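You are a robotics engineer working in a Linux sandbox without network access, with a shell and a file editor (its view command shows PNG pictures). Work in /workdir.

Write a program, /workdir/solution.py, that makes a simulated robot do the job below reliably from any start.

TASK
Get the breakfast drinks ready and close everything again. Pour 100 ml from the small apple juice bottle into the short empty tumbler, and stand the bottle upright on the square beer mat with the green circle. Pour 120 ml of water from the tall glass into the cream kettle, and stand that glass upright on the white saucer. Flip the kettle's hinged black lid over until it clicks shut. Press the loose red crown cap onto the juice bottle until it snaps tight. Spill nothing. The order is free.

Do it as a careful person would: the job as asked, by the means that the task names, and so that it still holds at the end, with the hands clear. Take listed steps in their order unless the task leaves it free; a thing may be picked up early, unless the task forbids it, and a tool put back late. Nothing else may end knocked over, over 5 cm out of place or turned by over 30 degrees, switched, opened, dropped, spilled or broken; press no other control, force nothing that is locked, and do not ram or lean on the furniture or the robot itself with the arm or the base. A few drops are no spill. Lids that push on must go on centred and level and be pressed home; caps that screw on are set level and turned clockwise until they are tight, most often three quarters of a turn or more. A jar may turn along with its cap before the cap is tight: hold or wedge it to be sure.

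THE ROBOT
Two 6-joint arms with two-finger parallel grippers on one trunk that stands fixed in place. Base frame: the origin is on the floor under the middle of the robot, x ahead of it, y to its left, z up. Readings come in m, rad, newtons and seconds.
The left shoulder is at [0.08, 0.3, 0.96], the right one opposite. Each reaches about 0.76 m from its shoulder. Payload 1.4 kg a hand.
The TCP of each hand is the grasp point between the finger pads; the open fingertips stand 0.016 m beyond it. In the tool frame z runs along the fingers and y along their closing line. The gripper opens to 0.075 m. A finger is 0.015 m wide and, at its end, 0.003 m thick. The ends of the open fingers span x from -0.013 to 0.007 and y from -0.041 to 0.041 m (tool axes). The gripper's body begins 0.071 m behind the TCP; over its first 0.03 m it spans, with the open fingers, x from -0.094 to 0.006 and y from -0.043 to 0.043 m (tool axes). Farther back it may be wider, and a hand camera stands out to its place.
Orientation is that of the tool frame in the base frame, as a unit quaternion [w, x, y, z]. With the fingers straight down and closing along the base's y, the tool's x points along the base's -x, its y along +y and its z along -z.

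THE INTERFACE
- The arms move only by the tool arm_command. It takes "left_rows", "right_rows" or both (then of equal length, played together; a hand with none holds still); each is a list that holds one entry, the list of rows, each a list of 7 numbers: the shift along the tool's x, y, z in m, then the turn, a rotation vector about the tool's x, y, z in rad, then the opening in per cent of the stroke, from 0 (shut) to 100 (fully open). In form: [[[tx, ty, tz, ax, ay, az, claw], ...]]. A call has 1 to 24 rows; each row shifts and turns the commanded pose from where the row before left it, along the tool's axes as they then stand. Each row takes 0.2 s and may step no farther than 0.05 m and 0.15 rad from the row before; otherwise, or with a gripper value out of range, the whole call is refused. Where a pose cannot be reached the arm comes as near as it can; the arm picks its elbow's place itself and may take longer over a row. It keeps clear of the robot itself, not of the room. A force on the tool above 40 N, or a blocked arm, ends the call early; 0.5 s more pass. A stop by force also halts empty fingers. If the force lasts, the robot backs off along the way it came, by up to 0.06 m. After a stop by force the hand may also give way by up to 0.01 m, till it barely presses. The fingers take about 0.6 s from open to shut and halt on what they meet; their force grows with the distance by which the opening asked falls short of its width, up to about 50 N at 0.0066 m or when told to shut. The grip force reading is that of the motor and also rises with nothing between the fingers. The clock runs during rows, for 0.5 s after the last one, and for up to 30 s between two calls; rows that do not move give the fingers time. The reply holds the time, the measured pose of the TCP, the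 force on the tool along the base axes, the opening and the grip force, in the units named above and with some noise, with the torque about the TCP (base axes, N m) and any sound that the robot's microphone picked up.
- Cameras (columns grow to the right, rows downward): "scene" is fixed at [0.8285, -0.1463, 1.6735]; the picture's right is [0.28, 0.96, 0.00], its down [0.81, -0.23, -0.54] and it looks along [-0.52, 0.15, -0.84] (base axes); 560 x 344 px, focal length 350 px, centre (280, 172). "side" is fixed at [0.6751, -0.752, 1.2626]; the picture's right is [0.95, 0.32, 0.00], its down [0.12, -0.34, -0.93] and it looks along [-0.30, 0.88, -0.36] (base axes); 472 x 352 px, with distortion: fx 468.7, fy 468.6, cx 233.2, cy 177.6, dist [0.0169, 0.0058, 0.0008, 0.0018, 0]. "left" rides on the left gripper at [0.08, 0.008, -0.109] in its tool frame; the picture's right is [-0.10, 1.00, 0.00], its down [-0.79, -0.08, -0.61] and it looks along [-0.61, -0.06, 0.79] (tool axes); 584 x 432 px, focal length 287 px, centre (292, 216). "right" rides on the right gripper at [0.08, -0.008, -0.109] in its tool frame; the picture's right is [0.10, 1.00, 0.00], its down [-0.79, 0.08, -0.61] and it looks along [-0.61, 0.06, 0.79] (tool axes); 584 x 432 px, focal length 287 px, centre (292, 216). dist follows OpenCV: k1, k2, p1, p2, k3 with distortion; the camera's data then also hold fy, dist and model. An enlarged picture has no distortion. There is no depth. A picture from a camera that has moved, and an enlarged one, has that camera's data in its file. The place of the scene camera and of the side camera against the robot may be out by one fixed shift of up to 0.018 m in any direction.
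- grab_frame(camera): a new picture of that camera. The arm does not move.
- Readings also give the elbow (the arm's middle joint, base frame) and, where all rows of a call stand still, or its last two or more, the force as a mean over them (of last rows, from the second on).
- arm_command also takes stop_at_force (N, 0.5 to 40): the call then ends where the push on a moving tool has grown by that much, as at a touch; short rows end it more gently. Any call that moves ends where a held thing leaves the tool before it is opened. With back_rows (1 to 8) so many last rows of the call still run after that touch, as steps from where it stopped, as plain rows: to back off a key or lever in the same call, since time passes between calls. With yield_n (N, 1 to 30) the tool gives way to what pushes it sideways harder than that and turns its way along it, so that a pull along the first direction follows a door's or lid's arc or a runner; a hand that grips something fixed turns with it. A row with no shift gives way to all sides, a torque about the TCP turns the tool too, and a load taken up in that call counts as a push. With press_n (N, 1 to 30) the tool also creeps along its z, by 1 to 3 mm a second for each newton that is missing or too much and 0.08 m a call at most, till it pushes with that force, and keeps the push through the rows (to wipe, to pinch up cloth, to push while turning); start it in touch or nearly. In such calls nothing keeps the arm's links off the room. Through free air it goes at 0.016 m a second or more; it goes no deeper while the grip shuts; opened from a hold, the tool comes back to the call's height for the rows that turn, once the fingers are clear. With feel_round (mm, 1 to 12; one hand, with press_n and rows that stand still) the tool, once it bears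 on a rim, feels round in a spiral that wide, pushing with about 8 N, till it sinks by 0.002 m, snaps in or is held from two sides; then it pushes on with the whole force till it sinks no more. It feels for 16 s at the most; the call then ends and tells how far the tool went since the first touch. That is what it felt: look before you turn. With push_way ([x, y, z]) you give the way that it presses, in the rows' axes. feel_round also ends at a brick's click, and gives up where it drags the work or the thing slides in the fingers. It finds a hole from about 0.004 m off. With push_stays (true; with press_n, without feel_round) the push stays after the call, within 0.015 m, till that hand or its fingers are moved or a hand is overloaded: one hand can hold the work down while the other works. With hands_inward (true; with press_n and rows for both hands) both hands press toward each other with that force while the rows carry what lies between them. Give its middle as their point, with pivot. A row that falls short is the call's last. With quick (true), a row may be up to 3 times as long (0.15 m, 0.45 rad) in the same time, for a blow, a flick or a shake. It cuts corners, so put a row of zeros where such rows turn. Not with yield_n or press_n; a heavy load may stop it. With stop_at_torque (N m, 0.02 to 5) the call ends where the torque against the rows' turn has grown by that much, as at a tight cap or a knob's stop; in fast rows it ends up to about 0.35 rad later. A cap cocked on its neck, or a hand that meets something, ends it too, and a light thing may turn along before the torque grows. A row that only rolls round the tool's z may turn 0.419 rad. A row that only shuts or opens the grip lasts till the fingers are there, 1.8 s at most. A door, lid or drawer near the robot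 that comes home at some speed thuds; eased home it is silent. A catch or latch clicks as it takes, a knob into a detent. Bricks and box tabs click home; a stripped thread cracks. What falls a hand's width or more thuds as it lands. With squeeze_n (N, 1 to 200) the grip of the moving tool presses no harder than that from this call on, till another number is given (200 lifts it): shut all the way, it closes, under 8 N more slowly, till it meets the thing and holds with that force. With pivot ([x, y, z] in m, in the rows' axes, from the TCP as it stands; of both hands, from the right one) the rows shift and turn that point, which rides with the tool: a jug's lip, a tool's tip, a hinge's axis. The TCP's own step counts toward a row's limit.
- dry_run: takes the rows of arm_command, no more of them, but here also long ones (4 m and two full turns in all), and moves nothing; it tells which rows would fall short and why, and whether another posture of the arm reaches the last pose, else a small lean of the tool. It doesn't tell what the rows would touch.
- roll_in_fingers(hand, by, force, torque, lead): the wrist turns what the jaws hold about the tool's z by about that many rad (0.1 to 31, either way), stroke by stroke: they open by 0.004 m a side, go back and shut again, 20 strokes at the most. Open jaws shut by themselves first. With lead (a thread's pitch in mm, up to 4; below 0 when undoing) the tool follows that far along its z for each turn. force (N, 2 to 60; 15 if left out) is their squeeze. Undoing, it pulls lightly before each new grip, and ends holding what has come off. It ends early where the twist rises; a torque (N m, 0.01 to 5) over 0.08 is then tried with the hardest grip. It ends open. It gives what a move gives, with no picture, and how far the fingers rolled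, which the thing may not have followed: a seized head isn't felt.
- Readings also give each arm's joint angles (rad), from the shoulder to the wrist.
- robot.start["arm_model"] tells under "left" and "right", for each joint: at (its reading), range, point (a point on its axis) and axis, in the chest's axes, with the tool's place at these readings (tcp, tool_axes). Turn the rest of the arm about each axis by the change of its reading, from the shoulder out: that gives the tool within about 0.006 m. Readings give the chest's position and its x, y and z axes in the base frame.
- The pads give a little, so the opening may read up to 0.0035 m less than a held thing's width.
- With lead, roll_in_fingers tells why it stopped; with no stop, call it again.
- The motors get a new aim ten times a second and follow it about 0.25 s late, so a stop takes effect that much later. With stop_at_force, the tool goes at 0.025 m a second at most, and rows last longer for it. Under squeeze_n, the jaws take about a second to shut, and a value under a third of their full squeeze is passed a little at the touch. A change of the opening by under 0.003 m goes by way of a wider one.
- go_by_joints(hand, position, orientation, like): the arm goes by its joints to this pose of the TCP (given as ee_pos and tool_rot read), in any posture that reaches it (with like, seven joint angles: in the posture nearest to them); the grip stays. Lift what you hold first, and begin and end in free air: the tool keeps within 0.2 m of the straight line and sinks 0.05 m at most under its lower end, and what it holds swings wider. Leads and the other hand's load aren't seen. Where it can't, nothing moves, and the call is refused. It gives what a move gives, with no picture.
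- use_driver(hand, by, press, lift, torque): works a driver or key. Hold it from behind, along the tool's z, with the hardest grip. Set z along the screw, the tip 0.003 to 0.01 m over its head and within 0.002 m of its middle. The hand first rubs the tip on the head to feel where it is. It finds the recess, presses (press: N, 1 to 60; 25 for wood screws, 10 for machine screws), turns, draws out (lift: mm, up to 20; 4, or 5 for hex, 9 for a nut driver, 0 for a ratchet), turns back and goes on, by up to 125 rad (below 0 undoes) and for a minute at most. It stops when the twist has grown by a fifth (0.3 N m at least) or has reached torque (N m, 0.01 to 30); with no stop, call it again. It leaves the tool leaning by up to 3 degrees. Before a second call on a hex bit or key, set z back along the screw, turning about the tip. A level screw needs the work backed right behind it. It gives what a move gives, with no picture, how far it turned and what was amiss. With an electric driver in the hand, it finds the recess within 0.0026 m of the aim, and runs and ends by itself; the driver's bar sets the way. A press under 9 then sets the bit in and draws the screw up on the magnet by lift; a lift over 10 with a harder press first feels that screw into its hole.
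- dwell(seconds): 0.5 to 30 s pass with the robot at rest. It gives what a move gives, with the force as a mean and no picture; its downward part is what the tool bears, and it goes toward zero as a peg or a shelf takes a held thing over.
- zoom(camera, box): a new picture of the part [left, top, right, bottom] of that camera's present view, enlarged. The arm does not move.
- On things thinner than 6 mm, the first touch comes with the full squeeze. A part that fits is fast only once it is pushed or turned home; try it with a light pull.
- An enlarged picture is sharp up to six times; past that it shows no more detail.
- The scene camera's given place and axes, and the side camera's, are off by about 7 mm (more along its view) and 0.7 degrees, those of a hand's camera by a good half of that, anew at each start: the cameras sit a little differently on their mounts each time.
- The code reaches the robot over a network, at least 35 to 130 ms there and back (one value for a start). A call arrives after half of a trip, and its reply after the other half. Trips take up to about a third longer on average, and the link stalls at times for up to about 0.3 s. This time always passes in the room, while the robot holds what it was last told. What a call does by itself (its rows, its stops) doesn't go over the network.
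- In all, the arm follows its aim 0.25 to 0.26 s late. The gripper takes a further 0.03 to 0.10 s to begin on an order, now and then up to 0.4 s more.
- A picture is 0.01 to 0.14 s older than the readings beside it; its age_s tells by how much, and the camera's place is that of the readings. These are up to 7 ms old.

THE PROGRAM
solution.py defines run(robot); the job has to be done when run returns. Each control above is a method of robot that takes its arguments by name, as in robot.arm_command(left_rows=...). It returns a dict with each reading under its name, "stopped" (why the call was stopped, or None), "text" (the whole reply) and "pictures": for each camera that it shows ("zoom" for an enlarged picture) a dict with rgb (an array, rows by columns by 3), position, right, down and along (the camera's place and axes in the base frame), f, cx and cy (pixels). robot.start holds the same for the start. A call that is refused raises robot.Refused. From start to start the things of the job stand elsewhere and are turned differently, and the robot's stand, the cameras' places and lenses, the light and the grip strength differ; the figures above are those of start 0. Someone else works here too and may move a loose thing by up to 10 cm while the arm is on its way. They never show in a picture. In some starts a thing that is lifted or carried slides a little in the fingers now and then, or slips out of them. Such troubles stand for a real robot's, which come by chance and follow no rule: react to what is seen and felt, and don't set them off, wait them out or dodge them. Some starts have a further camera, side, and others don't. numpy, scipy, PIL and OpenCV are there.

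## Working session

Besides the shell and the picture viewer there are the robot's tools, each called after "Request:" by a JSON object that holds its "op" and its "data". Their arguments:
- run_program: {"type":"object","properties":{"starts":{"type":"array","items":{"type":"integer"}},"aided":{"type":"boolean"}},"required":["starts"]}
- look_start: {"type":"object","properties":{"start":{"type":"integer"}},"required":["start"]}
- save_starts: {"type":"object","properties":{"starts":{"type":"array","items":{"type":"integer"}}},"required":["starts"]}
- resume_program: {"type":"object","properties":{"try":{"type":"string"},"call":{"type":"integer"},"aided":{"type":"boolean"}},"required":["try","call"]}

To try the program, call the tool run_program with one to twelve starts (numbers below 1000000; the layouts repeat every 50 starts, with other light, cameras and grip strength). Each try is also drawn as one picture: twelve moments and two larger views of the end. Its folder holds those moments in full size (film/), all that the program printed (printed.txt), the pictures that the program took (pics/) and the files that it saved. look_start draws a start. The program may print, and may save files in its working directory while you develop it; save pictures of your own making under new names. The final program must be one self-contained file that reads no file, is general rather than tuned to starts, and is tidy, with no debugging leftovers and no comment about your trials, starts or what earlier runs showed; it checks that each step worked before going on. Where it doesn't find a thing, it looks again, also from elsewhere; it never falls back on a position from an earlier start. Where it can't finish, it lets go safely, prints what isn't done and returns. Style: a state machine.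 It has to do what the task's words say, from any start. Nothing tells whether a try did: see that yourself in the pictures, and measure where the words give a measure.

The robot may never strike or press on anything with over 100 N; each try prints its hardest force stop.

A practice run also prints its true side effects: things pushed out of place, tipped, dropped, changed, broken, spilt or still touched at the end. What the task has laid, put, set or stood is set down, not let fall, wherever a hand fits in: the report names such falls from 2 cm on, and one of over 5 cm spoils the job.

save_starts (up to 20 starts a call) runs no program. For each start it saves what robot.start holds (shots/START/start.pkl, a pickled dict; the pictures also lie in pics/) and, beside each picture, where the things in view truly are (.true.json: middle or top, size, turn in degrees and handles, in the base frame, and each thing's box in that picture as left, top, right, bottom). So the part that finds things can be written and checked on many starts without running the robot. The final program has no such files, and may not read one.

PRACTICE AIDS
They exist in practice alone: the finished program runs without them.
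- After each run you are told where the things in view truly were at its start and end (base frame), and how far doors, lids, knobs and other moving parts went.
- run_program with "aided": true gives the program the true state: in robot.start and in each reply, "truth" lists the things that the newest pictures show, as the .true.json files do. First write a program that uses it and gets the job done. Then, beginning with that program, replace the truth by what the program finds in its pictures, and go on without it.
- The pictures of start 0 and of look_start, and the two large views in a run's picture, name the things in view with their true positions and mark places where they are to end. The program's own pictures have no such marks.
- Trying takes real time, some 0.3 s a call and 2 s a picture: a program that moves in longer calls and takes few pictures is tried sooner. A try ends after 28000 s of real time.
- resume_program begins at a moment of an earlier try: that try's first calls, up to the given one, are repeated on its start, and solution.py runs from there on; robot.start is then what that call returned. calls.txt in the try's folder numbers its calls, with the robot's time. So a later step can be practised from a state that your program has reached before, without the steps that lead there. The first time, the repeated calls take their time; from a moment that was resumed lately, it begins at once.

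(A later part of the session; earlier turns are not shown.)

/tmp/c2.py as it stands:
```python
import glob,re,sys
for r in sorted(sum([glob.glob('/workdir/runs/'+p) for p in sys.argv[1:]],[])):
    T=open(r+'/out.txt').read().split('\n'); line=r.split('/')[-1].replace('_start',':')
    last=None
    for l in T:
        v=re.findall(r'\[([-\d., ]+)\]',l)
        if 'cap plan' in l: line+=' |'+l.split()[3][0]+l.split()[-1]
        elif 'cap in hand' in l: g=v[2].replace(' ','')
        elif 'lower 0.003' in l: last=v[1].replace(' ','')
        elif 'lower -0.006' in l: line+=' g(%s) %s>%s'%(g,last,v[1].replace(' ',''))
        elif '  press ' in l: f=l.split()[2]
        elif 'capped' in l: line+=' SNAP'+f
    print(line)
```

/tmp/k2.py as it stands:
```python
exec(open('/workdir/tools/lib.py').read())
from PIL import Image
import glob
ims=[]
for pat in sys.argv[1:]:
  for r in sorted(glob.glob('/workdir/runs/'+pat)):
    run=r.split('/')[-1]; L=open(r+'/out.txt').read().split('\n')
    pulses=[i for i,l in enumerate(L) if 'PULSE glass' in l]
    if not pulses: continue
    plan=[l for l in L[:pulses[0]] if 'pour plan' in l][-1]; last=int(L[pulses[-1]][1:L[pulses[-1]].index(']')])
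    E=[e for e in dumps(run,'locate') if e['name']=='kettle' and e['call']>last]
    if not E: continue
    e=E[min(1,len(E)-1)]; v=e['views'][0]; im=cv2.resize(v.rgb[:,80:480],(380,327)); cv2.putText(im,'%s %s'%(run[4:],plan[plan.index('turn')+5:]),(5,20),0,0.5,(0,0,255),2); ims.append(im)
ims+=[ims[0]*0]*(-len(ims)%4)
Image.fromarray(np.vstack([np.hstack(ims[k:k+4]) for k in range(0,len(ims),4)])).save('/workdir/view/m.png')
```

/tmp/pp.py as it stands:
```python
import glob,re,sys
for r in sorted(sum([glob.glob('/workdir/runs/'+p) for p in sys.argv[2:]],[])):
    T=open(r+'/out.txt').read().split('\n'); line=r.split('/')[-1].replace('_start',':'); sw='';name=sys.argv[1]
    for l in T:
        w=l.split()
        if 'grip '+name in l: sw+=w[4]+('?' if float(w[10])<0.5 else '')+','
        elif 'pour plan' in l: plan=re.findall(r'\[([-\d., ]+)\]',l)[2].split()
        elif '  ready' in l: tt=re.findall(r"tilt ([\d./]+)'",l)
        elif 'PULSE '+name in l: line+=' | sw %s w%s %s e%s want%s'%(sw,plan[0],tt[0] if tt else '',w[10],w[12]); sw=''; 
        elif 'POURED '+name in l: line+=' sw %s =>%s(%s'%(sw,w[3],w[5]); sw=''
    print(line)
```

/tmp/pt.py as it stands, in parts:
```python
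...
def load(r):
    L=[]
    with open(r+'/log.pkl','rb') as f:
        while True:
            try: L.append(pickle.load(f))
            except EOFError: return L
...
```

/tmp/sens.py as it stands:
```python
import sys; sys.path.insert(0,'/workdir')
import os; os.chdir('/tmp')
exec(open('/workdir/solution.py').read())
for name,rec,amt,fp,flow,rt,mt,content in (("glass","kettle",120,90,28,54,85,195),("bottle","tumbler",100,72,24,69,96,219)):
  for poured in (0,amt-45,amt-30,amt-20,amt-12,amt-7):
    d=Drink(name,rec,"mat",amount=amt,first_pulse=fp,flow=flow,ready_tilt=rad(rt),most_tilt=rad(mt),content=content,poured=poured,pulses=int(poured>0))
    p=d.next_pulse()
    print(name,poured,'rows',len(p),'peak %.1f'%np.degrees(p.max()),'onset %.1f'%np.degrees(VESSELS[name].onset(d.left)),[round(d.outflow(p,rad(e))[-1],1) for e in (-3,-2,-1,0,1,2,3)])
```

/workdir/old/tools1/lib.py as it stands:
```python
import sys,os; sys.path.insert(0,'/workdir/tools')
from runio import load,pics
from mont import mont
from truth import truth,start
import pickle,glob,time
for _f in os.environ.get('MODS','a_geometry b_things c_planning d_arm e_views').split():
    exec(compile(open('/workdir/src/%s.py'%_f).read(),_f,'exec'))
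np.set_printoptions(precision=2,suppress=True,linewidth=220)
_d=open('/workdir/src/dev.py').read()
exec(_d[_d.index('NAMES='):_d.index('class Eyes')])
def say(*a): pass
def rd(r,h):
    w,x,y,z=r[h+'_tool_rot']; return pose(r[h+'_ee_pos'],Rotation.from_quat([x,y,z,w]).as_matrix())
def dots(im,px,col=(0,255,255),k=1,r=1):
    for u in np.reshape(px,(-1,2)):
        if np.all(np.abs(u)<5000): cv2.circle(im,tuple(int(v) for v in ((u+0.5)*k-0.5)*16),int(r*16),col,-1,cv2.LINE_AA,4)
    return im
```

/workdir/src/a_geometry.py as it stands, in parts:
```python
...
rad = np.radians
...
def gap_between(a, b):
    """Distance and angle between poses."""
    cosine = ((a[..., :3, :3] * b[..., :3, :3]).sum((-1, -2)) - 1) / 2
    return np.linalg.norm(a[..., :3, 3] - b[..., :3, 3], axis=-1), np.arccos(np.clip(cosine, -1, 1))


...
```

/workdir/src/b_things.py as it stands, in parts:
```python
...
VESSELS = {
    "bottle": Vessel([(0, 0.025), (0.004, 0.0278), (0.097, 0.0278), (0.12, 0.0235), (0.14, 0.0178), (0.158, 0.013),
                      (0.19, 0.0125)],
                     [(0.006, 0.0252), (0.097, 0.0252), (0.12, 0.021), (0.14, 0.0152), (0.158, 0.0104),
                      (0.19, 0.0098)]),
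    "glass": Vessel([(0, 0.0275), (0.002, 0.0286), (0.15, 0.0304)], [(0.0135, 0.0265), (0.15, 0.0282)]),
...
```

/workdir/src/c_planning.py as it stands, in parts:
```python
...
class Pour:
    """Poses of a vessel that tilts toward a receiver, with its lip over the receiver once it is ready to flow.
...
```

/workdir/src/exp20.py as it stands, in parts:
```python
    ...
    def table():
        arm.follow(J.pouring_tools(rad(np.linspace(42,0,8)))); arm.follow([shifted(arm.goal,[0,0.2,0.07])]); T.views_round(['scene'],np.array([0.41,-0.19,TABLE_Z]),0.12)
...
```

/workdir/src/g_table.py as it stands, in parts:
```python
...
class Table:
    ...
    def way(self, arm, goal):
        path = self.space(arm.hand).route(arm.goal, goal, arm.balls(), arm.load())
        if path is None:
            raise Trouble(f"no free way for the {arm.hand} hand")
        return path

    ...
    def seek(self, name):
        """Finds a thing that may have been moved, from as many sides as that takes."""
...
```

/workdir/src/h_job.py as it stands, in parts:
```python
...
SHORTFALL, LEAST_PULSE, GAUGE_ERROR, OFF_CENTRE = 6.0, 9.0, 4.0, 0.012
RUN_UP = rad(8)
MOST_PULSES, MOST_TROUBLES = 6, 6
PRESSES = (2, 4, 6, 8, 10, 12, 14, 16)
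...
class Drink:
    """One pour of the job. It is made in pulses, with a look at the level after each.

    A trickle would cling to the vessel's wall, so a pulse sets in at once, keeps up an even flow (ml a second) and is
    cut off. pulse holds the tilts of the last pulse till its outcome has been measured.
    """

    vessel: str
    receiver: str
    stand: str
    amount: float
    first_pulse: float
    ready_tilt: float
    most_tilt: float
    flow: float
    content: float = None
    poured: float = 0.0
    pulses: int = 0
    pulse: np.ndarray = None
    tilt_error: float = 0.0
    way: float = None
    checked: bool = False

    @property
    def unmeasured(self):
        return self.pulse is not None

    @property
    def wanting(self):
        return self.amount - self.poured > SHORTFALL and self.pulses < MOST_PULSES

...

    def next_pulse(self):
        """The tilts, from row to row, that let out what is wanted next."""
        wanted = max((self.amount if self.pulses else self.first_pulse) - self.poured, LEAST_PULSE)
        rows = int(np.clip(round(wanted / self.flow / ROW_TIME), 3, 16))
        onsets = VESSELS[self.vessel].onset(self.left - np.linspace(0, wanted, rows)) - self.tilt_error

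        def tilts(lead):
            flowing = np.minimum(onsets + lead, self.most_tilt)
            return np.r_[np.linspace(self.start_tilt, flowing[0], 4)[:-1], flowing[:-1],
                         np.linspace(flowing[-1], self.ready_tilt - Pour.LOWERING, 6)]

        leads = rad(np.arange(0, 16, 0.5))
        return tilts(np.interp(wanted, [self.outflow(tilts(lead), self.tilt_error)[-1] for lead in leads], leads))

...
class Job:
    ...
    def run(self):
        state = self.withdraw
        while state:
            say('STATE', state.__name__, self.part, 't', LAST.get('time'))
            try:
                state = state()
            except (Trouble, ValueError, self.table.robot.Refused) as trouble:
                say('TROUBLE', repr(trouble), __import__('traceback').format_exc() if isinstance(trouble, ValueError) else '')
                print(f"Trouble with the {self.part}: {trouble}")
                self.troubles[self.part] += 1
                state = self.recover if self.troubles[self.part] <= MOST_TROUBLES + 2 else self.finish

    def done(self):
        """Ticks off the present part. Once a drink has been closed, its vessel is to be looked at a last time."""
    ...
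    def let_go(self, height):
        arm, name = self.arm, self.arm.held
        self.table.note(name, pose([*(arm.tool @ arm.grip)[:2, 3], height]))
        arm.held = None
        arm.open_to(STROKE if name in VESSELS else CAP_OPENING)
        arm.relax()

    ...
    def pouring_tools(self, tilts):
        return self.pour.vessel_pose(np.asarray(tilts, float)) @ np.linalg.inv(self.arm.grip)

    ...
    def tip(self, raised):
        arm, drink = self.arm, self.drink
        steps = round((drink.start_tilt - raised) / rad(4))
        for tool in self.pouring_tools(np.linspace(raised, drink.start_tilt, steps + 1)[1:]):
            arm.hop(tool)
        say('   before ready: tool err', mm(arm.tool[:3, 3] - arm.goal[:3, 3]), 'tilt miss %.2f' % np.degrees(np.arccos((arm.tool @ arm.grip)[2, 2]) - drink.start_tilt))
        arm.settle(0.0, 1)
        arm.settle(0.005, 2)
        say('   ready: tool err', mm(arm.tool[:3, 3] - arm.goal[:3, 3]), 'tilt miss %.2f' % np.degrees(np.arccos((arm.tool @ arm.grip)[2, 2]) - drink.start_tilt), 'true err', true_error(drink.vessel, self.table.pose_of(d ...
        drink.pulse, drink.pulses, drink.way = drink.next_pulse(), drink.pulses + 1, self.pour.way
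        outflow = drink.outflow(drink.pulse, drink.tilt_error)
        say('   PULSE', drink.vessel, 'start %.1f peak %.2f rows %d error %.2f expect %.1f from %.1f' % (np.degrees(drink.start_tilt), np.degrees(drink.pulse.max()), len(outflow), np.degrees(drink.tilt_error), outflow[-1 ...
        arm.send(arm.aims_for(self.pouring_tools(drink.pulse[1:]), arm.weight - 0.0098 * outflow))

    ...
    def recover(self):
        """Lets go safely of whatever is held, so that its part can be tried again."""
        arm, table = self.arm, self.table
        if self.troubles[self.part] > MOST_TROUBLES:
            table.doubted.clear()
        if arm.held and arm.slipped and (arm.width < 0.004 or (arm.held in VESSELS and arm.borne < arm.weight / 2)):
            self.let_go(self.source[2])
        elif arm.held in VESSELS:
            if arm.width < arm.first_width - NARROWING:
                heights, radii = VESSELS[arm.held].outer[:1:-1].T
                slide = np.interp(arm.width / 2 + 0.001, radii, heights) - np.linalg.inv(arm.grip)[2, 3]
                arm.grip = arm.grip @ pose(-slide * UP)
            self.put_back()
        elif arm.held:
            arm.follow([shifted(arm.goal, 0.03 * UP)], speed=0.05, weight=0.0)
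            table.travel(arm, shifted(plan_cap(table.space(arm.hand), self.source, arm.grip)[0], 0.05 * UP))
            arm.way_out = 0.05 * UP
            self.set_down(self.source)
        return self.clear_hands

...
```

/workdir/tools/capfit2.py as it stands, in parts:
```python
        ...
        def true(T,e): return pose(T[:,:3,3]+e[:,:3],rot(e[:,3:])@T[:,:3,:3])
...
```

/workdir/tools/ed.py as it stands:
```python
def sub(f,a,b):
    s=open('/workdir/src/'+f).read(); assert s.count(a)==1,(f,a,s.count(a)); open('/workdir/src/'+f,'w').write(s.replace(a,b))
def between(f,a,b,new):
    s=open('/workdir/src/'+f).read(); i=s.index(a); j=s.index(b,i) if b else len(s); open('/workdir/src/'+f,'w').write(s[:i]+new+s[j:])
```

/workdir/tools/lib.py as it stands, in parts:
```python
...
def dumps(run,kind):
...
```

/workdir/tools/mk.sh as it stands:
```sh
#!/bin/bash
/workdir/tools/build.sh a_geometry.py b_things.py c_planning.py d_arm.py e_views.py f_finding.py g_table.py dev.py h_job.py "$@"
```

```bash
cd /workdir && cat > /tmp/e1.py <<'E'
exec(open('tools/ed.py').read())
sub('h_job.py','''RUN_UP = rad(8)
''','''RUN_UP, CUT_OFF, CAUTION = rad(8), rad(7.2), 0.85
''')
sub('h_job.py','''    cut off. pulse holds the tilts of the last pulse till its outcome has been measured.
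''','''    cut off. pulse holds the tilts of the last pulse till its outcome has been measured; way and tool tell in which
    direction it was made and how the hand stood for it.
''')
sub('h_job.py','''    way: float = None
''','''    way: float = None
    tool: np.ndarray = None
''')
sub('h_job.py','''    def next_pulse(self):
        """The tilts, from row to row, that let out what is wanted next."""
        wanted = max((self.amount if self.pulses else self.first_pulse) - self.poured, LEAST_PULSE)
''','''    def next_pulse(self, tool):
        """The tilts, from row to row, that let out what is wanted next, or less if the hand stands in a new way."""
        wanted = self.first_pulse
        if self.pulses:
            steady = gap_between(tool, self.tool)[1] < rad(1)
            wanted = max((self.amount - self.poured) * (1 if steady else CAUTION), LEAST_PULSE)
''')
sub('h_job.py','''            flowing = np.minimum(onsets + lead, self.most_tilt)
            return np.r_[np.linspace(self.start_tilt, flowing[0], 4)[:-1], flowing[:-1],
                         np.linspace(flowing[-1], self.ready_tilt - Pour.LOWERING, 6)]
''','''            flowing, raised = np.minimum(onsets + lead, self.most_tilt), self.ready_tilt - Pour.LOWERING
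            return np.r_[np.linspace(self.start_tilt, flowing[0], 4)[:-1], flowing[:-1],
                         np.arange(flowing[-1], raised, -CUT_OFF), raised]
''')
sub('h_job.py','''        drink.pulse, drink.pulses, drink.way = drink.next_pulse(), drink.pulses + 1, self.pour.way
''','''        tool = self.pouring_tools([drink.ready_tilt])[0]
        drink.pulse, drink.pulses = drink.next_pulse(tool), drink.pulses + 1
        drink.way, drink.tool = self.pour.way, tool
''')
sub('h_job.py','''                self.troubles[self.part] += 1
''','''                self.troubles[self.part] += 1
                if state in (self.recover, self.clear_hands):
                    self.table.doubted.clear()
''')
sub('h_job.py','''        if self.troubles[self.part] > MOST_TROUBLES:
            table.doubted.clear()
        if arm.held and arm.slipped and (arm.width < 0.004 or (arm.held in VESSELS and arm.borne < arm.weight / 2)):
            self.let_go(self.source[2])
        elif arm.held in VESSELS:
''','''        if arm.held and arm.slipped and (arm.width < 0.004 or (arm.held in VESSELS and arm.borne < arm.weight / 2)):
            self.let_go(self.source[2])
        for name in sorted(table.doubted) if arm.held else []:
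            table.seek(name)
        if arm.held in VESSELS:
''')
E
python3 /tmp/e1.py && tools/mk.sh && sed -n '/def gap_between/,/^def /p' src/a_geometry.py && sed -i 's/p=d.next_pulse()/d.tool=np.eye(4); p=d.next_pulse(np.eye(4))/' /tmp/sens.py && OMP_NUM_THREADS=1 python3 /tmp/sens.py | sed 's/np.float64//g'
```

```text
def gap_between(a, b):
    """Distance and angle between poses."""
    cosine = ((a[..., :3, :3] * b[..., :3, :3]).sum((-1, -2)) - 1) / 2
    return np.linalg.norm(a[..., :3, 3] - b[..., :3, 3], axis=-1), np.arccos(np.clip(cosine, -1, 1))


def blend(a, b, share):
glass 0 rows 25 peak 79.1 onset 61.8 [(64.1), (72.6), (81.2), (90.0), (98.8), (107.6), (116.4)]
glass 75 rows 17 peak 82.5 onset 72.1 [(23.7), (30.5), (37.6), (45.0), (52.5), (60.2), (67.8)]
glass 90 rows 14 peak 82.8 onset 73.7 [(13.1), (18.3), (23.9), (30.0), (36.4), (43.0), (49.8)]
glass 100 rows 13 peak 82.3 onset 74.9 [(6.7), (10.5), (15.0), (20.0), (25.5), (31.3), (37.4)]
glass 108 rows 12 peak 81.9 onset 75.8 [(2.7), (5.1), (8.2), (12.0), (16.3), (21.1), (26.3)]
glass 113 rows 12 peak 81.5 onset 76.3 [(1.3), (3.1), (5.7), (9.0), (12.9), (17.3), (22.2)]
bottle 0 rows 23 peak 88.6 onset 77.2 [(39.5), (49.7), (60.6), (72.0), (83.8), (95.9), (108.2)]
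bottle 55 rows 17 peak 90.7 onset 82.4 [(18.5), (26.6), (35.5), (45.0), (54.9), (65.2), (75.7)]
bottle 70 rows 14 peak 90.7 onset 83.5 [(10.0), (15.8), (22.6), (30.0), (38.0), (46.4), (55.1)]
bottle 80 rows 12 peak 90.8 onset 84.2 [(5.6), (9.6), (14.4), (20.0), (26.1), (32.8), (39.9)]
bottle 88 rows 11 peak 90.3 onset 84.8 [(2.2), (4.7), (7.9), (12.0), (16.7), (22.0), (27.8)]
bottle 93 rows 11 peak 89.8 onset 85.2 [(1.0), (2.8), (5.5), (9.0), (13.3), (18.2), (23.7)]
```

Request:
{"op": "run_program", "data": {"starts": [57,68,73,75,78,80,83,52,54,58,60,61]}}

```text
start 57: the program ran to its end; ended at 455 s after 344 calls; force stops 0; side effects: none; picture: runs/061_start57/film.png
truly, at the start (base frame, m): apple juice bottle middle [0.581, 0.233, 0.841], turned 47.0 degrees; whisky tumbler middle [0.777, 0.165, 0.79], turned 159.0 degrees; beer mat middle [0.382, 0.214, 0.747], turned 30.0 degrees; highball glass middle [0.515, 0.091, 0.821], turned 120.0 degrees; kettle middle [0.591, -0.15, 0.844], turned -174.0 degrees; left saucer middle [0.366, -0.145, 0.753], turned -170.0 degrees; kettle lid middle [0.569, -0.153, 1.002], turned to 81.8 degrees (shut 0.0, open 82.0); crown cap middle [0.4, 0.11, 0.75], turned 90.0 degrees; kettle switch middle [0.557, -0.056, 0.768], turned to 0.0 degrees (shut 0.0, open 14.0)
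truly, at the end (base frame, m): apple juice bottle middle [0.378, 0.212, 0.843], turned 12.0 degrees; whisky tumbler middle [0.777, 0.165, 0.79], turned 159.0 degrees; beer mat middle [0.382, 0.214, 0.747], turned 30.0 degrees; highball glass middle [0.359, -0.146, 0.827], turned 150.0 degrees; kettle middle [0.591, -0.15, 0.844], turned -174.0 degrees; left saucer middle [0.366, -0.145, 0.753], turned -170.0 degrees; kettle lid middle [0.619, -0.148, 0.945], turned to -0.0 degrees (shut 0.0, open 82.0); crown cap middle [0.378, 0.212, 0.938], turned -32.0 degrees
truly, parts that move: kettle lid turns from 0 (shut) to 82 (open) degrees: 81.8 at the start, -0 to 81.8 on the way, -0 at the end; kettle switch turns from 0 (shut) to 14 (open) degrees: 0 at the start, 0 to 0 on the way, 0 at the end
All done.
Poured 101 ml of 100 ml into the tumbler.
Poured 116 ml of 120 ml into the kettle.

start 68: the program ran to its end; ended at 412 s after 302 calls; force stops 0; side effects: none; picture: runs/061_start68/film.png
truly, at the start (base frame, m): apple juice bottle middle [0.711, 0.077, 0.841], turned -147.0 degrees; whisky tumbler middle [0.739, 0.274, 0.79], turned -124.0 degrees; beer mat middle [0.453, 0.306, 0.747], turned 37.0 degrees; highball glass middle [0.474, 0.08, 0.821], turned 174.0 degrees; kettle middle [0.629, -0.091, 0.844], turned -158.0 degrees; left saucer middle [0.369, -0.196, 0.753], turned -69.0 degrees; kettle lid middle [0.609, -0.099, 1.002], turned to 81.8 degrees (shut 0.0, open 82.0); crown cap middle [0.4, 0.11, 0.75], turned 90.0 degrees; kettle switch middle [0.571, -0.01, 0.768], turned to 0.0 degrees (shut 0.0, open 14.0)
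truly, at the end (base frame, m): apple juice bottle middle [0.447, 0.306, 0.843], turned -119.0 degrees; whisky tumbler middle [0.739, 0.274, 0.79], turned -124.0 degrees; beer mat middle [0.453, 0.306, 0.747], turned 37.0 degrees; highball glass middle [0.369, -0.2, 0.827], turned -168.0 degrees; kettle middle [0.629, -0.091, 0.844], turned -158.0 degrees; left saucer middle [0.369, -0.196, 0.753], turned -69.0 degrees; kettle lid middle [0.655, -0.081, 0.945], turned to -0.0 degrees (shut 0.0, open 82.0); crown cap middle [0.447, 0.306, 0.938], turned 120.0 degrees
truly, parts that move: kettle lid turns from 0 (shut) to 82 (open) degrees: 81.8 at the start, -0 to 81.8 on the way, -0 at the end; kettle switch turns from 0 (shut) to 14 (open) degrees: 0 at the start, 0 to 0 on the way, 0 at the end
All done.
Poured 101 ml of 100 ml into the tumbler.
Poured 121 ml of 120 ml into the kettle.

start 73: the program ran to its end; ended at 386 s after 281 calls; force stops 0; side effects: none; picture: runs/061_start73/film.png
truly, at the start (base frame, m): apple juice bottle middle [0.568, 0.011, 0.841], turned -124.0 degrees; whisky tumbler middle [0.512, 0.139, 0.79], turned 32.0 degrees; beer mat middle [0.34, 0.195, 0.747], turned 145.0 degrees; highball glass middle [0.448, -0.011, 0.821], turned -50.0 degrees; kettle middle [0.589, -0.194, 0.844], turned 171.0 degrees; left saucer middle [0.334, -0.168, 0.753], turned -100.0 degrees; kettle lid middle [0.567, -0.191, 1.002], turned to 81.8 degrees (shut 0.0, open 82.0); crown cap middle [0.35, 0.06, 0.75], turned 90.0 degrees; kettle switch middle [0.58, -0.095, 0.768], turned to 0.0 degrees (shut 0.0, open 14.0)
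truly, at the end (base frame, m): apple juice bottle middle [0.342, 0.2, 0.843], turned -97.0 degrees; whisky tumbler middle [0.512, 0.139, 0.79], turned 31.0 degrees; beer mat middle [0.34, 0.195, 0.747], turned 145.0 degrees; highball glass middle [0.335, -0.165, 0.827], turned -3.0 degrees; kettle middle [0.589, -0.194, 0.844], turned 171.0 degrees; left saucer middle [0.334, -0.168, 0.753], turned -100.0 degrees; kettle lid middle [0.617, -0.199, 0.945], turned to -0.0 degrees (shut 0.0, open 82.0); crown cap middle [0.342, 0.2, 0.938], turned 109.0 degrees
truly, parts that move: kettle lid turns from 0 (shut) to 82 (open) degrees: 81.8 at the start, -0 to 81.8 on the way, -0 at the end; kettle switch turns from 0 (shut) to 14 (open) degrees: 0 at the start, 0 to 0 on the way, 0 at the end
All done.
Poured 97 ml of 100 ml into the tumbler.
Poured 116 ml of 120 ml into the kettle.

start 75: the program ran to its end; ended at 371 s after 277 calls; force stops 0; side effects: none; picture: runs/061_start75/film.png
truly, at the start (base frame, m): apple juice bottle middle [0.647, 0.036, 0.841], turned -175.0 degrees; whisky tumbler middle [0.528, 0.186, 0.79], turned 117.0 degrees; beer mat middle [0.318, 0.29, 0.747], turned 42.0 degrees; highball glass middle [0.534, 0.064, 0.821], turned 170.0 degrees; kettle middle [0.595, -0.126, 0.844], turned -8.0 degrees; left saucer middle [0.335, -0.1, 0.753], turned 63.0 degrees; kettle lid middle [0.617, -0.129, 1.002], turned to 81.8 degrees (shut 0.0, open 82.0); crown cap middle [0.35, 0.11, 0.75], turned 90.0 degrees; kettle switch middle [0.605, -0.225, 0.768], turned to 0.0 degrees (shut 0.0, open 14.0); table menu middle [0.82, 0.19, 0.816], turned -90.0 degrees
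truly, at the end (base frame, m): apple juice bottle middle [0.316, 0.291, 0.843], turned -105.0 degrees; whisky tumbler middle [0.528, 0.186, 0.79], turned 117.0 degrees; beer mat middle [0.318, 0.29, 0.747], turned 42.0 degrees; highball glass middle [0.332, -0.105, 0.827], turned 119.0 degrees; kettle middle [0.595, -0.126, 0.844], turned -8.0 degrees; left saucer middle [0.335, -0.1, 0.753], turned 63.0 degrees; kettle lid middle [0.567, -0.122, 0.945], turned to -0.0 degrees (shut 0.0, open 82.0); crown cap middle [0.316, 0.291, 0.938], turned 122.0 degrees
truly, parts that move: kettle lid turns from 0 (shut) to 82 (open) degrees: 81.8 at the start, -0 to 81.8 on the way, -0 at the end; kettle switch turns from 0 (shut) to 14 (open) degrees: 0 at the start, 0 to 0 on the way, 0 at the end
All done.
Poured 101 ml of 100 ml into the tumbler.
Poured 120 ml of 120 ml into the kettle.

start 78: the program ran to its end; ended at 477 s after 350 calls; force stops 0; side effects: none; picture: runs/061_start78/film.png
truly, at the start (base frame, m): apple juice bottle middle [0.521, 0.141, 0.841], turned 29.0 degrees; whisky tumbler middle [0.631, 0.268, 0.79], turned -142.0 degrees; beer mat middle [0.399, 0.306, 0.747], turned -50.0 degrees; highball glass middle [0.583, 0.047, 0.821], turned 57.0 degrees; kettle middle [0.614, -0.167, 0.844], turned -27.0 degrees; left saucer middle [0.369, -0.099, 0.753], turned -179.0 degrees; kettle lid middle [0.634, -0.176, 1.002], turned to 81.8 degrees (shut 0.0, open 82.0); kettle switch middle [0.592, -0.264, 0.768], turned to 0.0 degrees (shut 0.0, open 14.0); crown cap middle [0.4, 0.11, 0.75], turned 90.0 degrees
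truly, at the end (base frame, m): apple juice bottle middle [0.401, 0.31, 0.843], turned 80.0 degrees; whisky tumbler middle [0.631, 0.268, 0.79], turned -142.0 degrees; beer mat middle [0.399, 0.306, 0.747], turned -50.0 degrees; highball glass middle [0.372, -0.091, 0.828], turned 91.0 degrees; kettle middle [0.614, -0.167, 0.844], turned -27.0 degrees; left saucer middle [0.369, -0.099, 0.753], turned -179.0 degrees; kettle lid middle [0.589, -0.154, 0.945], turned to -0.0 degrees (shut 0.0, open 82.0); crown cap middle [0.401, 0.31, 0.938], turned 120.0 degrees
truly, parts that move: kettle lid turns from 0 (shut) to 82 (open) degrees: 81.8 at the start, -0 to 81.8 on the way, -0 at the end; kettle switch turns from 0 (shut) to 14 (open) degrees: 0 at the start, 0 to 0 on the way, 0 at the end
All done.
Poured 96 ml of 100 ml into the tumbler.
Poured 123 ml of 120 ml into the kettle.

start 80: the program ran to its end; ended at 375 s after 280 calls; force stops 0; side effects: none; picture: runs/061_start80/film.png
truly, at the start (base frame, m): apple juice bottle middle [0.514, 0.056, 0.841], turned 26.0 degrees; whisky tumbler middle [0.634, 0.298, 0.79], turned -74.0 degrees; beer mat middle [0.356, 0.243, 0.747], turned -142.0 degrees; highball glass middle [0.413, 0.008, 0.821], turned -113.0 degrees; kettle middle [0.601, -0.138, 0.844], turned -16.0 degrees; left saucer middle [0.379, -0.137, 0.753], turned -104.0 degrees; kettle lid middle [0.622, -0.143, 1.002], turned to 81.8 degrees (shut 0.0, open 82.0); crown cap middle [0.35, 0.11, 0.75], turned 90.0 degrees; kettle switch middle [0.598, -0.237, 0.768], turned to 0.0 degrees (shut 0.0, open 14.0); table menu middle [0.82, 0.19, 0.816], turned -90.0 degrees
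truly, at the end (base frame, m): apple juice bottle middle [0.355, 0.238, 0.843], turned 6.0 degrees; whisky tumbler middle [0.634, 0.298, 0.79], turned -74.0 degrees; beer mat middle [0.356, 0.243, 0.747], turned -142.0 degrees; highball glass middle [0.379, -0.14, 0.827], turned -153.0 degrees; kettle middle [0.601, -0.138, 0.844], turned -16.0 degrees; left saucer middle [0.379, -0.137, 0.753], turned -104.0 degrees; kettle lid middle [0.574, -0.129, 0.945], turned to -0.0 degrees (shut 0.0, open 82.0); crown cap middle [0.355, 0.238, 0.938], turned 117.0 degrees
truly, parts that move: kettle lid turns from 0 (shut) to 82 (open) degrees: 81.8 at the start, -0 to 81.8 on the way, -0 at the end; kettle switch turns from 0 (shut) to 14 (open) degrees: 0 at the start, 0 to 0 on the way, 0 at the end
All done.
Poured 98 ml of 100 ml into the tumbler.
Poured 119 ml of 120 ml into the kettle.

start 83: the program ran to its end; ended at 360 s after 273 calls; force stops 0; side effects: none; picture: runs/061_start83/film.png
truly, at the start (base frame, m): apple juice bottle middle [0.556, 0.184, 0.841], turned -76.0 degrees; whisky tumbler middle [0.712, 0.254, 0.79], turned -2.0 degrees; beer mat middle [0.401, 0.284, 0.747], turned 27.0 degrees; highball glass middle [0.467, 0.015, 0.821], turned 27.0 degrees; kettle middle [0.702, -0.139, 0.844], turned -57.0 degrees; left saucer middle [0.362, -0.16, 0.753], turned -103.0 degrees; kettle lid middle [0.715, -0.157, 1.002], turned to 81.8 degrees (shut 0.0, open 82.0); crown cap middle [0.4, 0.11, 0.75], turned 90.0 degrees; kettle switch middle [0.635, -0.212, 0.768], turned to 0.0 degrees (shut 0.0, open 14.0)
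truly, at the end (base frame, m): apple juice bottle middle [0.402, 0.286, 0.843], turned -37.0 degrees; whisky tumbler middle [0.712, 0.254, 0.79], turned -3.0 degrees; beer mat middle [0.401, 0.284, 0.747], turned 27.0 degrees; highball glass middle [0.361, -0.154, 0.827], turned 57.0 degrees; kettle middle [0.702, -0.139, 0.844], turned -57.0 degrees; left saucer middle [0.362, -0.16, 0.753], turned -103.0 degrees; kettle lid middle [0.687, -0.116, 0.945], turned to -0.0 degrees (shut 0.0, open 82.0); crown cap middle [0.402, 0.286, 0.938], turned -82.0 degrees
truly, parts that move: kettle lid turns from 0 (shut) to 82 (open) degrees: 81.8 at the start, -0 to 81.8 on the way, -0 at the end; kettle switch turns from 0 (shut) to 14 (open) degrees: 0 at the start, 0 to 0 on the way, 0 at the end
All done.
Poured 99 ml of 100 ml into the tumbler.
Poured 121 ml of 120 ml into the kettle.

start 52: the program ran to its end; ended at 439 s after 321 calls; force stops 0; side effects: none; picture: runs/061_start52/film.png
truly, at the start (base frame, m): apple juice bottle middle [0.693, 0.192, 0.841], turned 73.0 degrees; whisky tumbler middle [0.512, 0.363, 0.79], turned 78.0 degrees; beer mat middle [0.359, 0.298, 0.747], turned -54.0 degrees; highball glass middle [0.482, -0.016, 0.821], turned 136.0 degrees; kettle middle [0.656, -0.026, 0.844], turned 80.0 degrees; left saucer middle [0.33, 0.043, 0.753], turned 162.0 degrees; kettle lid middle [0.659, -0.005, 1.002], turned to 81.8 degrees (shut 0.0, open 82.0); crown cap middle [0.35, 0.16, 0.75], turned 90.0 degrees; table menu middle [0.82, 0.24, 0.816], turned -90.0 degrees
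truly, at the end (base frame, m): apple juice bottle middle [0.355, 0.292, 0.843], turned 37.0 degrees; whisky tumbler middle [0.512, 0.363, 0.79], turned 78.0 degrees; beer mat middle [0.359, 0.298, 0.747], turned -54.0 degrees; highball glass middle [0.328, 0.049, 0.827], turned 171.0 degrees; kettle middle [0.656, -0.026, 0.844], turned 80.0 degrees; left saucer middle [0.33, 0.043, 0.753], turned 162.0 degrees; kettle lid middle [0.65, -0.054, 0.945], turned to -0.0 degrees (shut 0.0, open 82.0); crown cap middle [0.355, 0.292, 0.938], turned 146.0 degrees
truly, parts that move: kettle lid turns from 0 (shut) to 82 (open) degrees: 81.8 at the start, -0 to 81.8 on the way, -0 at the end; kettle switch turns from 0 (shut) to 14 (open) degrees: 0 at the start, 0 to 0 on the way, 0 at the end
All done.
Poured 100 ml of 100 ml into the tumbler.
Poured 121 ml of 120 ml into the kettle.

start 54: the program ran to its end; ended at 354 s after 270 calls; force stops 0; side effects: none; picture: runs/061_start54/film.png
truly, at the start (base frame, m): apple juice bottle middle [0.662, 0.174, 0.841], turned -105.0 degrees; whisky tumbler middle [0.779, 0.357, 0.79], turned -105.0 degrees; beer mat middle [0.466, 0.363, 0.747], turned -87.0 degrees; highball glass middle [0.531, 0.093, 0.821], turned -111.0 degrees; kettle middle [0.623, -0.1, 0.844], turned -94.0 degrees; left saucer middle [0.376, -0.077, 0.753], turned 61.0 degrees; kettle lid middle [0.622, -0.122, 1.002], turned to 81.8 degrees (shut 0.0, open 82.0); crown cap middle [0.4, 0.16, 0.75], turned 90.0 degrees; kettle switch middle [0.525, -0.118, 0.768], turned to 0.0 degrees (shut 0.0, open 14.0)
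truly, at the end (base frame, m): apple juice bottle middle [0.466, 0.363, 0.843], turned -85.0 degrees; whisky tumbler middle [0.779, 0.357, 0.79], turned -105.0 degrees; beer mat middle [0.466, 0.363, 0.747], turned -87.0 degrees; highball glass middle [0.376, -0.079, 0.827], turned -156.0 degrees; kettle middle [0.623, -0.1, 0.844], turned -94.0 degrees; left saucer middle [0.376, -0.077, 0.753], turned 61.0 degrees; kettle lid middle [0.625, -0.072, 0.945], turned to -0.0 degrees (shut 0.0, open 82.0); crown cap middle [0.466, 0.363, 0.938], turned 120.0 degrees
truly, parts that move: kettle lid turns from 0 (shut) to 82 (open) degrees: 81.8 at the start, -0 to 81.8 on the way, -0 at the end; kettle switch turns from 0 (shut) to 14 (open) degrees: 0 at the start, 0 to 0 on the way, 0 at the end
All done.
Poured 101 ml of 100 ml into the tumbler.
Poured 122 ml of 120 ml into the kettle.

start 58: the program ran to its end; ended at 529 s after 373 calls; force stops 0; side effects: none; picture: runs/061_start58/film.png
truly, at the start (base frame, m): apple juice bottle middle [0.673, 0.133, 0.841], turned -159.0 degrees; whisky tumbler middle [0.628, 0.272, 0.79], turned 112.0 degrees; beer mat middle [0.421, 0.262, 0.747], turned 117.0 degrees; highball glass middle [0.395, -0.008, 0.821], turned 30.0 degrees; kettle middle [0.595, -0.08, 0.844], turned 90.0 degrees; left saucer middle [0.431, -0.208, 0.753], turned -103.0 degrees; kettle lid middle [0.594, -0.058, 1.002], turned to 81.8 degrees (shut 0.0, open 82.0); crown cap middle [0.4, 0.11, 0.75], turned 90.0 degrees; kettle switch middle [0.691, -0.055, 0.768], turned to 0.0 degrees (shut 0.0, open 14.0)
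truly, at the end (base frame, m): apple juice bottle middle [0.424, 0.261, 0.843], turned -134.0 degrees; whisky tumbler middle [0.628, 0.272, 0.79], turned 112.0 degrees; beer mat middle [0.421, 0.262, 0.747], turned 117.0 degrees; highball glass middle [0.427, -0.212, 0.827], turned -26.0 degrees; kettle middle [0.595, -0.08, 0.844], turned 90.0 degrees; left saucer middle [0.431, -0.208, 0.753], turned -103.0 degrees; kettle lid middle [0.594, -0.108, 0.945], turned to -0.0 degrees (shut 0.0, open 82.0); crown cap middle [0.424, 0.261, 0.938], turned -15.0 degrees
truly, parts that move: kettle lid turns from 0 (shut) to 82 (open) degrees: 81.8 at the start, -0 to 81.8 on the way, -0 at the end; kettle switch turns from 0 (shut) to 14 (open) degrees: 0 at the start, 0 to 0 on the way, 0 at the end
All done.
Poured 100 ml of 100 ml into the tumbler.
Poured 123 ml of 120 ml into the kettle.

start 60: the program ran to its end; ended at 360 s after 275 calls; force stops 0; side effects: none; picture: runs/061_start60/film.png
truly, at the start (base frame, m): apple juice bottle middle [0.501, 0.098, 0.841], turned 13.0 degrees; whisky tumbler middle [0.545, 0.238, 0.79], turned 32.0 degrees; beer mat middle [0.347, 0.276, 0.747], turned -132.0 degrees; highball glass middle [0.291, 0.014, 0.821], turned -136.0 degrees; kettle middle [0.61, -0.106, 0.844], turned 1.0 degrees; left saucer middle [0.373, -0.167, 0.753], turned 25.0 degrees; kettle lid middle [0.632, -0.105, 1.002], turned to 81.8 degrees (shut 0.0, open 82.0); crown cap middle [0.3, 0.11, 0.75], turned 90.0 degrees; kettle switch middle [0.636, -0.202, 0.768], turned to 0.0 degrees (shut 0.0, open 14.0); table menu middle [0.77, 0.19, 0.816], turned -90.0 degrees
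truly, at the end (base frame, m): apple juice bottle middle [0.348, 0.279, 0.843], turned 39.0 degrees; whisky tumbler middle [0.545, 0.238, 0.79], turned 32.0 degrees; beer mat middle [0.347, 0.276, 0.747], turned -131.0 degrees; highball glass middle [0.373, -0.164, 0.827], turned -160.0 degrees; kettle middle [0.61, -0.106, 0.844], turned 1.0 degrees; left saucer middle [0.373, -0.167, 0.753], turned 25.0 degrees; kettle lid middle [0.582, -0.105, 0.945], turned to -0.0 degrees (shut 0.0, open 82.0); crown cap middle [0.348, 0.279, 0.938], turned 127.0 degrees
truly, parts that move: kettle lid turns from 0 (shut) to 82 (open) degrees: 81.8 at the start, -0 to 81.8 on the way, -0 at the end; kettle switch turns from 0 (shut) to 14 (open) degrees: 0 at the start, 0 to 0 on the way, 0 at the end
All done.
Poured 96 ml of 100 ml into the tumbler.
Poured 120 ml of 120 ml into the kettle.

start 61: the program ran to its end; ended at 367 s after 270 calls; force stops 0; side effects: none; picture: runs/061_start61/film.png
truly, at the start (base frame, m): apple juice bottle middle [0.638, 0.044, 0.841], turned 31.0 degrees; whisky tumbler middle [0.649, 0.308, 0.79], turned -167.0 degrees; beer mat middle [0.405, 0.301, 0.747], turned 19.0 degrees; highball glass middle [0.461, 0.061, 0.821], turned 103.0 degrees; kettle middle [0.6, -0.177, 0.844], turned -11.0 degrees; left saucer middle [0.331, -0.001, 0.753], turned 154.0 degrees; kettle lid middle [0.621, -0.181, 1.002], turned to 81.8 degrees (shut 0.0, open 82.0); crown cap middle [0.35, 0.11, 0.75], turned 90.0 degrees; kettle switch middle [0.604, -0.277, 0.768], turned to 0.0 degrees (shut 0.0, open 14.0); table menu middle [0.82, 0.19, 0.816], turned -90.0 degrees
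truly, at the end (base frame, m): apple juice bottle middle [0.4, 0.3, 0.843], turned 35.0 degrees; whisky tumbler middle [0.649, 0.308, 0.79], turned -167.0 degrees; beer mat middle [0.405, 0.301, 0.747], turned 19.0 degrees; highball glass middle [0.331, -0.002, 0.827], turned 72.0 degrees; kettle middle [0.6, -0.177, 0.844], turned -11.0 degrees; left saucer middle [0.331, -0.001, 0.753], turned 154.0 degrees; kettle lid middle [0.572, -0.171, 0.945], turned to -0.0 degrees (shut 0.0, open 82.0); crown cap middle [0.4, 0.3, 0.938], turned 175.0 degrees
truly, parts that move: kettle lid turns from 0 (shut) to 82 (open) degrees: 81.8 at the start, -0 to 81.8 on the way, -0 at the end; kettle switch turns from 0 (shut) to 14 (open) degrees: 0 at the start, 0 to 0 on the way, 0 at the end
All done.
Poured 98 ml of 100 ml into the tumbler.
Poured 120 ml of 120 ml into the kettle.
```

```bash
cd /workdir && grep -c TROUBLE runs/061_*/out.txt | tr '\n' ' '; echo; OMP_NUM_THREADS=1 python3 /tmp/pp.py glass '061_*'; OMP_NUM_THREADS=1 python3 /tmp/pp.py bottle '061_*'; OMP_NUM_THREADS=1 python3 /tmp/c2.py '061_*'; OMP_NUM_THREADS=1 python3 /tmp/k2.py '061_*'; python3 -c "
import json,glob
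f=sorted(glob.glob('/workdir/shots/0/pics/*scene*.true.json')+glob.glob('/workdir/shots/1/pics/*scene*.true.json'))[0]
print(json.dumps(json.load(open(f)))[:1500])"
```

```text
runs/061_start52/out.txt:0 runs/061_start54/out.txt:0 runs/061_start57/out.txt:0 runs/061_start58/out.txt:0 runs/061_start60/out.txt:0 runs/061_start61/out.txt:0 runs/061_start68/out.txt:0 runs/061_start73/out.txt:0 runs/061_start75/out.txt:0 runs/061_start78/out.txt:0 runs/061_start80/out.txt:0 runs/061_start83/out.txt:0 
061:52 | sw 0, w114.  e0.00 want90.0 sw 0,0, =>90.9(90.0) | sw  w114.  e0.08 want29.1 sw 0,0, =>120.1(120.0)
061:54 | sw 0, w-118.  e0.00 want90.0 sw 0, =>90.9(90.0) | sw  w-118.  e0.08 want29.1 sw 0, =>121.8(120.0)
061:57 | sw 0, w-68.  e0.00 want90.0 sw -2, =>97.8(85.0) | sw  w-68.  e1.16 want18.9 sw -6, =>110.4(116.7) | sw  w-68.  e0.67 want9.6 sw 0,-8, =>114.4(120.0)
061:58 | sw 0?, w122.  e0.00 want90.0 sw 0?,-2, =>97.2(90.0) | sw  w122.  e0.65 want19.4 sw 0?,-4, =>113.2(116.6) | sw  w122.  e0.40 want9.0 sw 0?,-4, =>123.5(122.2)
061:60 | sw 0, w-32.  e0.00 want90.0 sw 0, =>93.7(90.0) | sw  w-32.  e0.34 want26.2 sw 0, =>120.6(120.0)
061:61 | sw 0, w34.  e0.00 want90.0 sw 0, =>82.3(90.0) | sw  w34.  e-0.71 want37.7 sw 0,-2, =>120.1(120.0)
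061:68 | sw 0, w98.  e0.00 want90.0 sw 0, =>86.9(90.0) | sw  w98.  e-0.29 want33.1 sw 0, =>120.7(120.0)
061:73 | sw 0, w105.  e0.00 want90.0 sw -4, =>86.8(79.0) | sw  w105.  e0.72 want28.2 sw -4,-2, =>115.5(115.0)
061:75 | sw 0, w24.  e0.00 want90.0 sw -2, =>88.0(85.0) | sw  w24.  e0.27 want27.2 sw -2, =>120.1(115.2)
061:78 | sw 0?, w-57.  e0.00 want90.0 sw -2,-4, =>97.2(90.0) | sw  w-57.  e0.66 want19.4 sw -6, =>113.8(116.6) | sw  w-57.  e0.45 want9.0 sw -4, =>122.9(122.8)
061:80 | sw 0, w20.  e0.00 want90.0 sw 0, =>90.9(90.0) | sw  w20.  e0.08 want29.1 sw 0, =>118.9(120.0)
061:83 | sw 0, w-82.  e0.00 want90.0 sw 0, =>90.8(90.0) | sw  w-82.  e0.08 want29.2 sw 0, =>120.0(120.0)
061:52 | sw 0, w113.  e0.00 want72.0 sw 0,0, =>61.9(72.0) | sw  w113.  e-0.71 want38.1 sw 0,0, =>101.6(100.0)
061:54 | sw 0, w78.  e0.00 want72.0 sw 0, =>74.0(72.0) | sw  w78.  e0.14 want26.0 sw 0, =>101.6(100.0)
061:57 | sw 0, w-85.  e0.00 want72.0 sw 0, =>76.9(72.0) | sw  w-85.  e0.33 want23.1 sw 0, =>100.7(100.0)
061:58 | sw 0, w91.  e0.00 want72.0 sw 0,0, =>72.2(72.0) | sw  w91.  e0.01 want27.8 sw 0,0, =>100.7(100.0)
061:60 | sw 0, w-28.  e0.00 want72.0 sw 0, =>72.2(72.0) | sw  w-28.  e0.01 want27.8 sw 0, =>96.8(100.0)
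061:61 | sw 0, w-98.  e0.00 want72.0 sw 0?, =>64.7(72.0) | sw  w-98.  e-0.51 want35.3 sw -2?, =>97.8(100.0)
061:68 | sw 0, w-77.  e0.00 want72.0 sw -2, =>73.1(72.0) | sw  w-77.  e0.07 want22.8 sw -2, =>101.6(95.9)
061:73 | sw 0, w128.  e0.00 want72.0 sw 0, =>75.0(72.0) | sw  w128.  e0.20 want25.0 sw 0, =>96.8(100.0)
061:75 | sw 0, w-33.  e0.00 want72.0 sw 0, =>64.7(72.0) | sw  w-33.  e-0.51 want35.3 sw 0, =>101.6(100.0)
061:78 | sw -2, w-92.  e0.00 want72.0 sw 0, =>78.8(79.1) | sw  w-92.  e-0.02 want18.0 sw 0, =>96.8(96.8)
061:80 | sw 0, w-95.  e0.00 want72.0 sw 0, =>62.8(72.0) | sw  w-95.  e-0.65 want37.2 sw 0, =>97.8(100.0)
061:83 | sw 0, w-90.  e0.00 want72.0 sw 0, =>73.1(72.0) | sw  w-90.  e0.08 want26.9 sw 0, =>99.7(100.0)
061:52 |l12 g(-3.9,-0.8,16.3) -0.1,0.0,1.6>2.2,-0.2,-1.6 g(-3.5,-0.8,16.3) 0.3,-0.1,3.0>1.0,-0.5,-3.4 SNAP8
061:54 |l20 g(-7.0,-1.0,20.2) -0.2,0.3,2.4>1.6,-0.7,-2.6 SNAP6
061:57 |l0 g(-2.3,0.0,17.0) 2.1,-0.5,3.8>1.1,-0.2,-0.7 SNAP8
061:58 |l0 g(-7.6,-1.0,14.6) -0.2,0.3,2.7>2.5,-0.6,0.8 g(-7.4,-1.0,14.6) 0.1,-0.1,0.9>-0.1,0.5,-3.4 SNAP8
061:60 |l12 g(-5.2,0.2,16.3) -0.0,-0.1,2.1>0.6,-0.1,-3.6 SNAP10
061:61 |l0 g(-6.1,1.0,13.4) -0.1,-0.1,2.9>1.2,0.1,0.2 SNAP4
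061:68 |l12 g(-2.4,-1.6,18.9) 1.0,0.1,4.8>1.3,-0.0,-1.2 SNAP12
061:73 |l12 g(-2.8,1.2,17.0) -0.2,0.2,2.9>3.1,-1.2,-1.0 SNAP6
061:75 |l0 g(-3.5,-0.2,15.2) 0.0,0.2,2.8>0.5,-0.2,-5.0 SNAP10
061:78 |l12 g(-1.3,-0.2,18.2) 2.0,0.4,4.5>0.4,-0.1,-1.8 g(-1.3,-0.2,18.2) -0.2,-0.3,2.9>1.2,0.0,-0.1 SNAP12
061:80 |l0 g(-7.0,-2.2,14.4) 0.2,0.2,3.3>-0.0,0.6,-3.5 SNAP8
061:83 |l0 g(-3.7,0.6,12.9) 0.2,0.1,2.5>0.5,0.0,-1.4 SNAP8
{"time_s": 0.0, "things": [{"name": "apple juice bottle", "centre": [0.604, 0.117, 0.841], "size": [0.056, 0.056, 0.19], "yaw": -54.0, "tilt": 0, "foot_top_z": [0.746, 0.936], "box": [343, 242, 374, 284]}, {"name": "whisky tumbler", "centre": [0.471, 0.176, 0.79], "size": [0.078, 0.079, 0.088], "yaw": 65.0, "tilt": 0, "foot_top_z": [0.746, 0.834], "box": [342, 197, 375, 235]}, {"name": "beer mat", "centre": [0.256, 0.205, 0.747], "size": [0.095, 0.095, 0.003], "yaw": -73.0, "tilt": 0, "foot_top_z": [0.746, 0.749], "box": [317, 146, 359, 179]}, {"name": "highball glass", "centre": [0.52, -0.016, 0.821], "size": [0.06, 0.061, 0.15], "yaw": -1.0, "tilt": 0, "foot_top_z": [0.746, 0.896], "box": [285, 223, 312, 267]}, {"name": "kettle", "centre": [0.508, -0.222, 0.844], "size": [0.219, 0.156, 0.196], "yaw": -166.0, "tilt": 0, "foot_top_z": [0.746, 0.942], "handles": [[0.418, -0.244, 0.859]], "box": [186, 217, 256, 316]}, {"name": "left saucer", "centre": [0.282, -0.064, 0.753], "size": [0.12, 0.12, 0.014], "yaw": 93.0, "tilt": 0, "foot_top_z": [0.746, 0.76], "box": [238, 170, 278, 205]}, {"name": "kettle lid", "centre": [0.488, -0.227, 1.002], "handles": [[0.467, -0.232, 1.022]], "moves": "turns", "axis": [0.24, -0.97, 0.0], "pivot": [0.479, -0.229, 0.945], "now": 81.8, "shut_open": [0.0, 82.0], "box": [171, 210, 225, 243]}, {"name": "kettle switch", "centre": [0.462,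 -0.134, 0.768], "handles": [[0.458, -0.13, 0.772]], "moves": "turns", "axis": [-0.72, -0.69, 0.0], "pivot": [0.489
```

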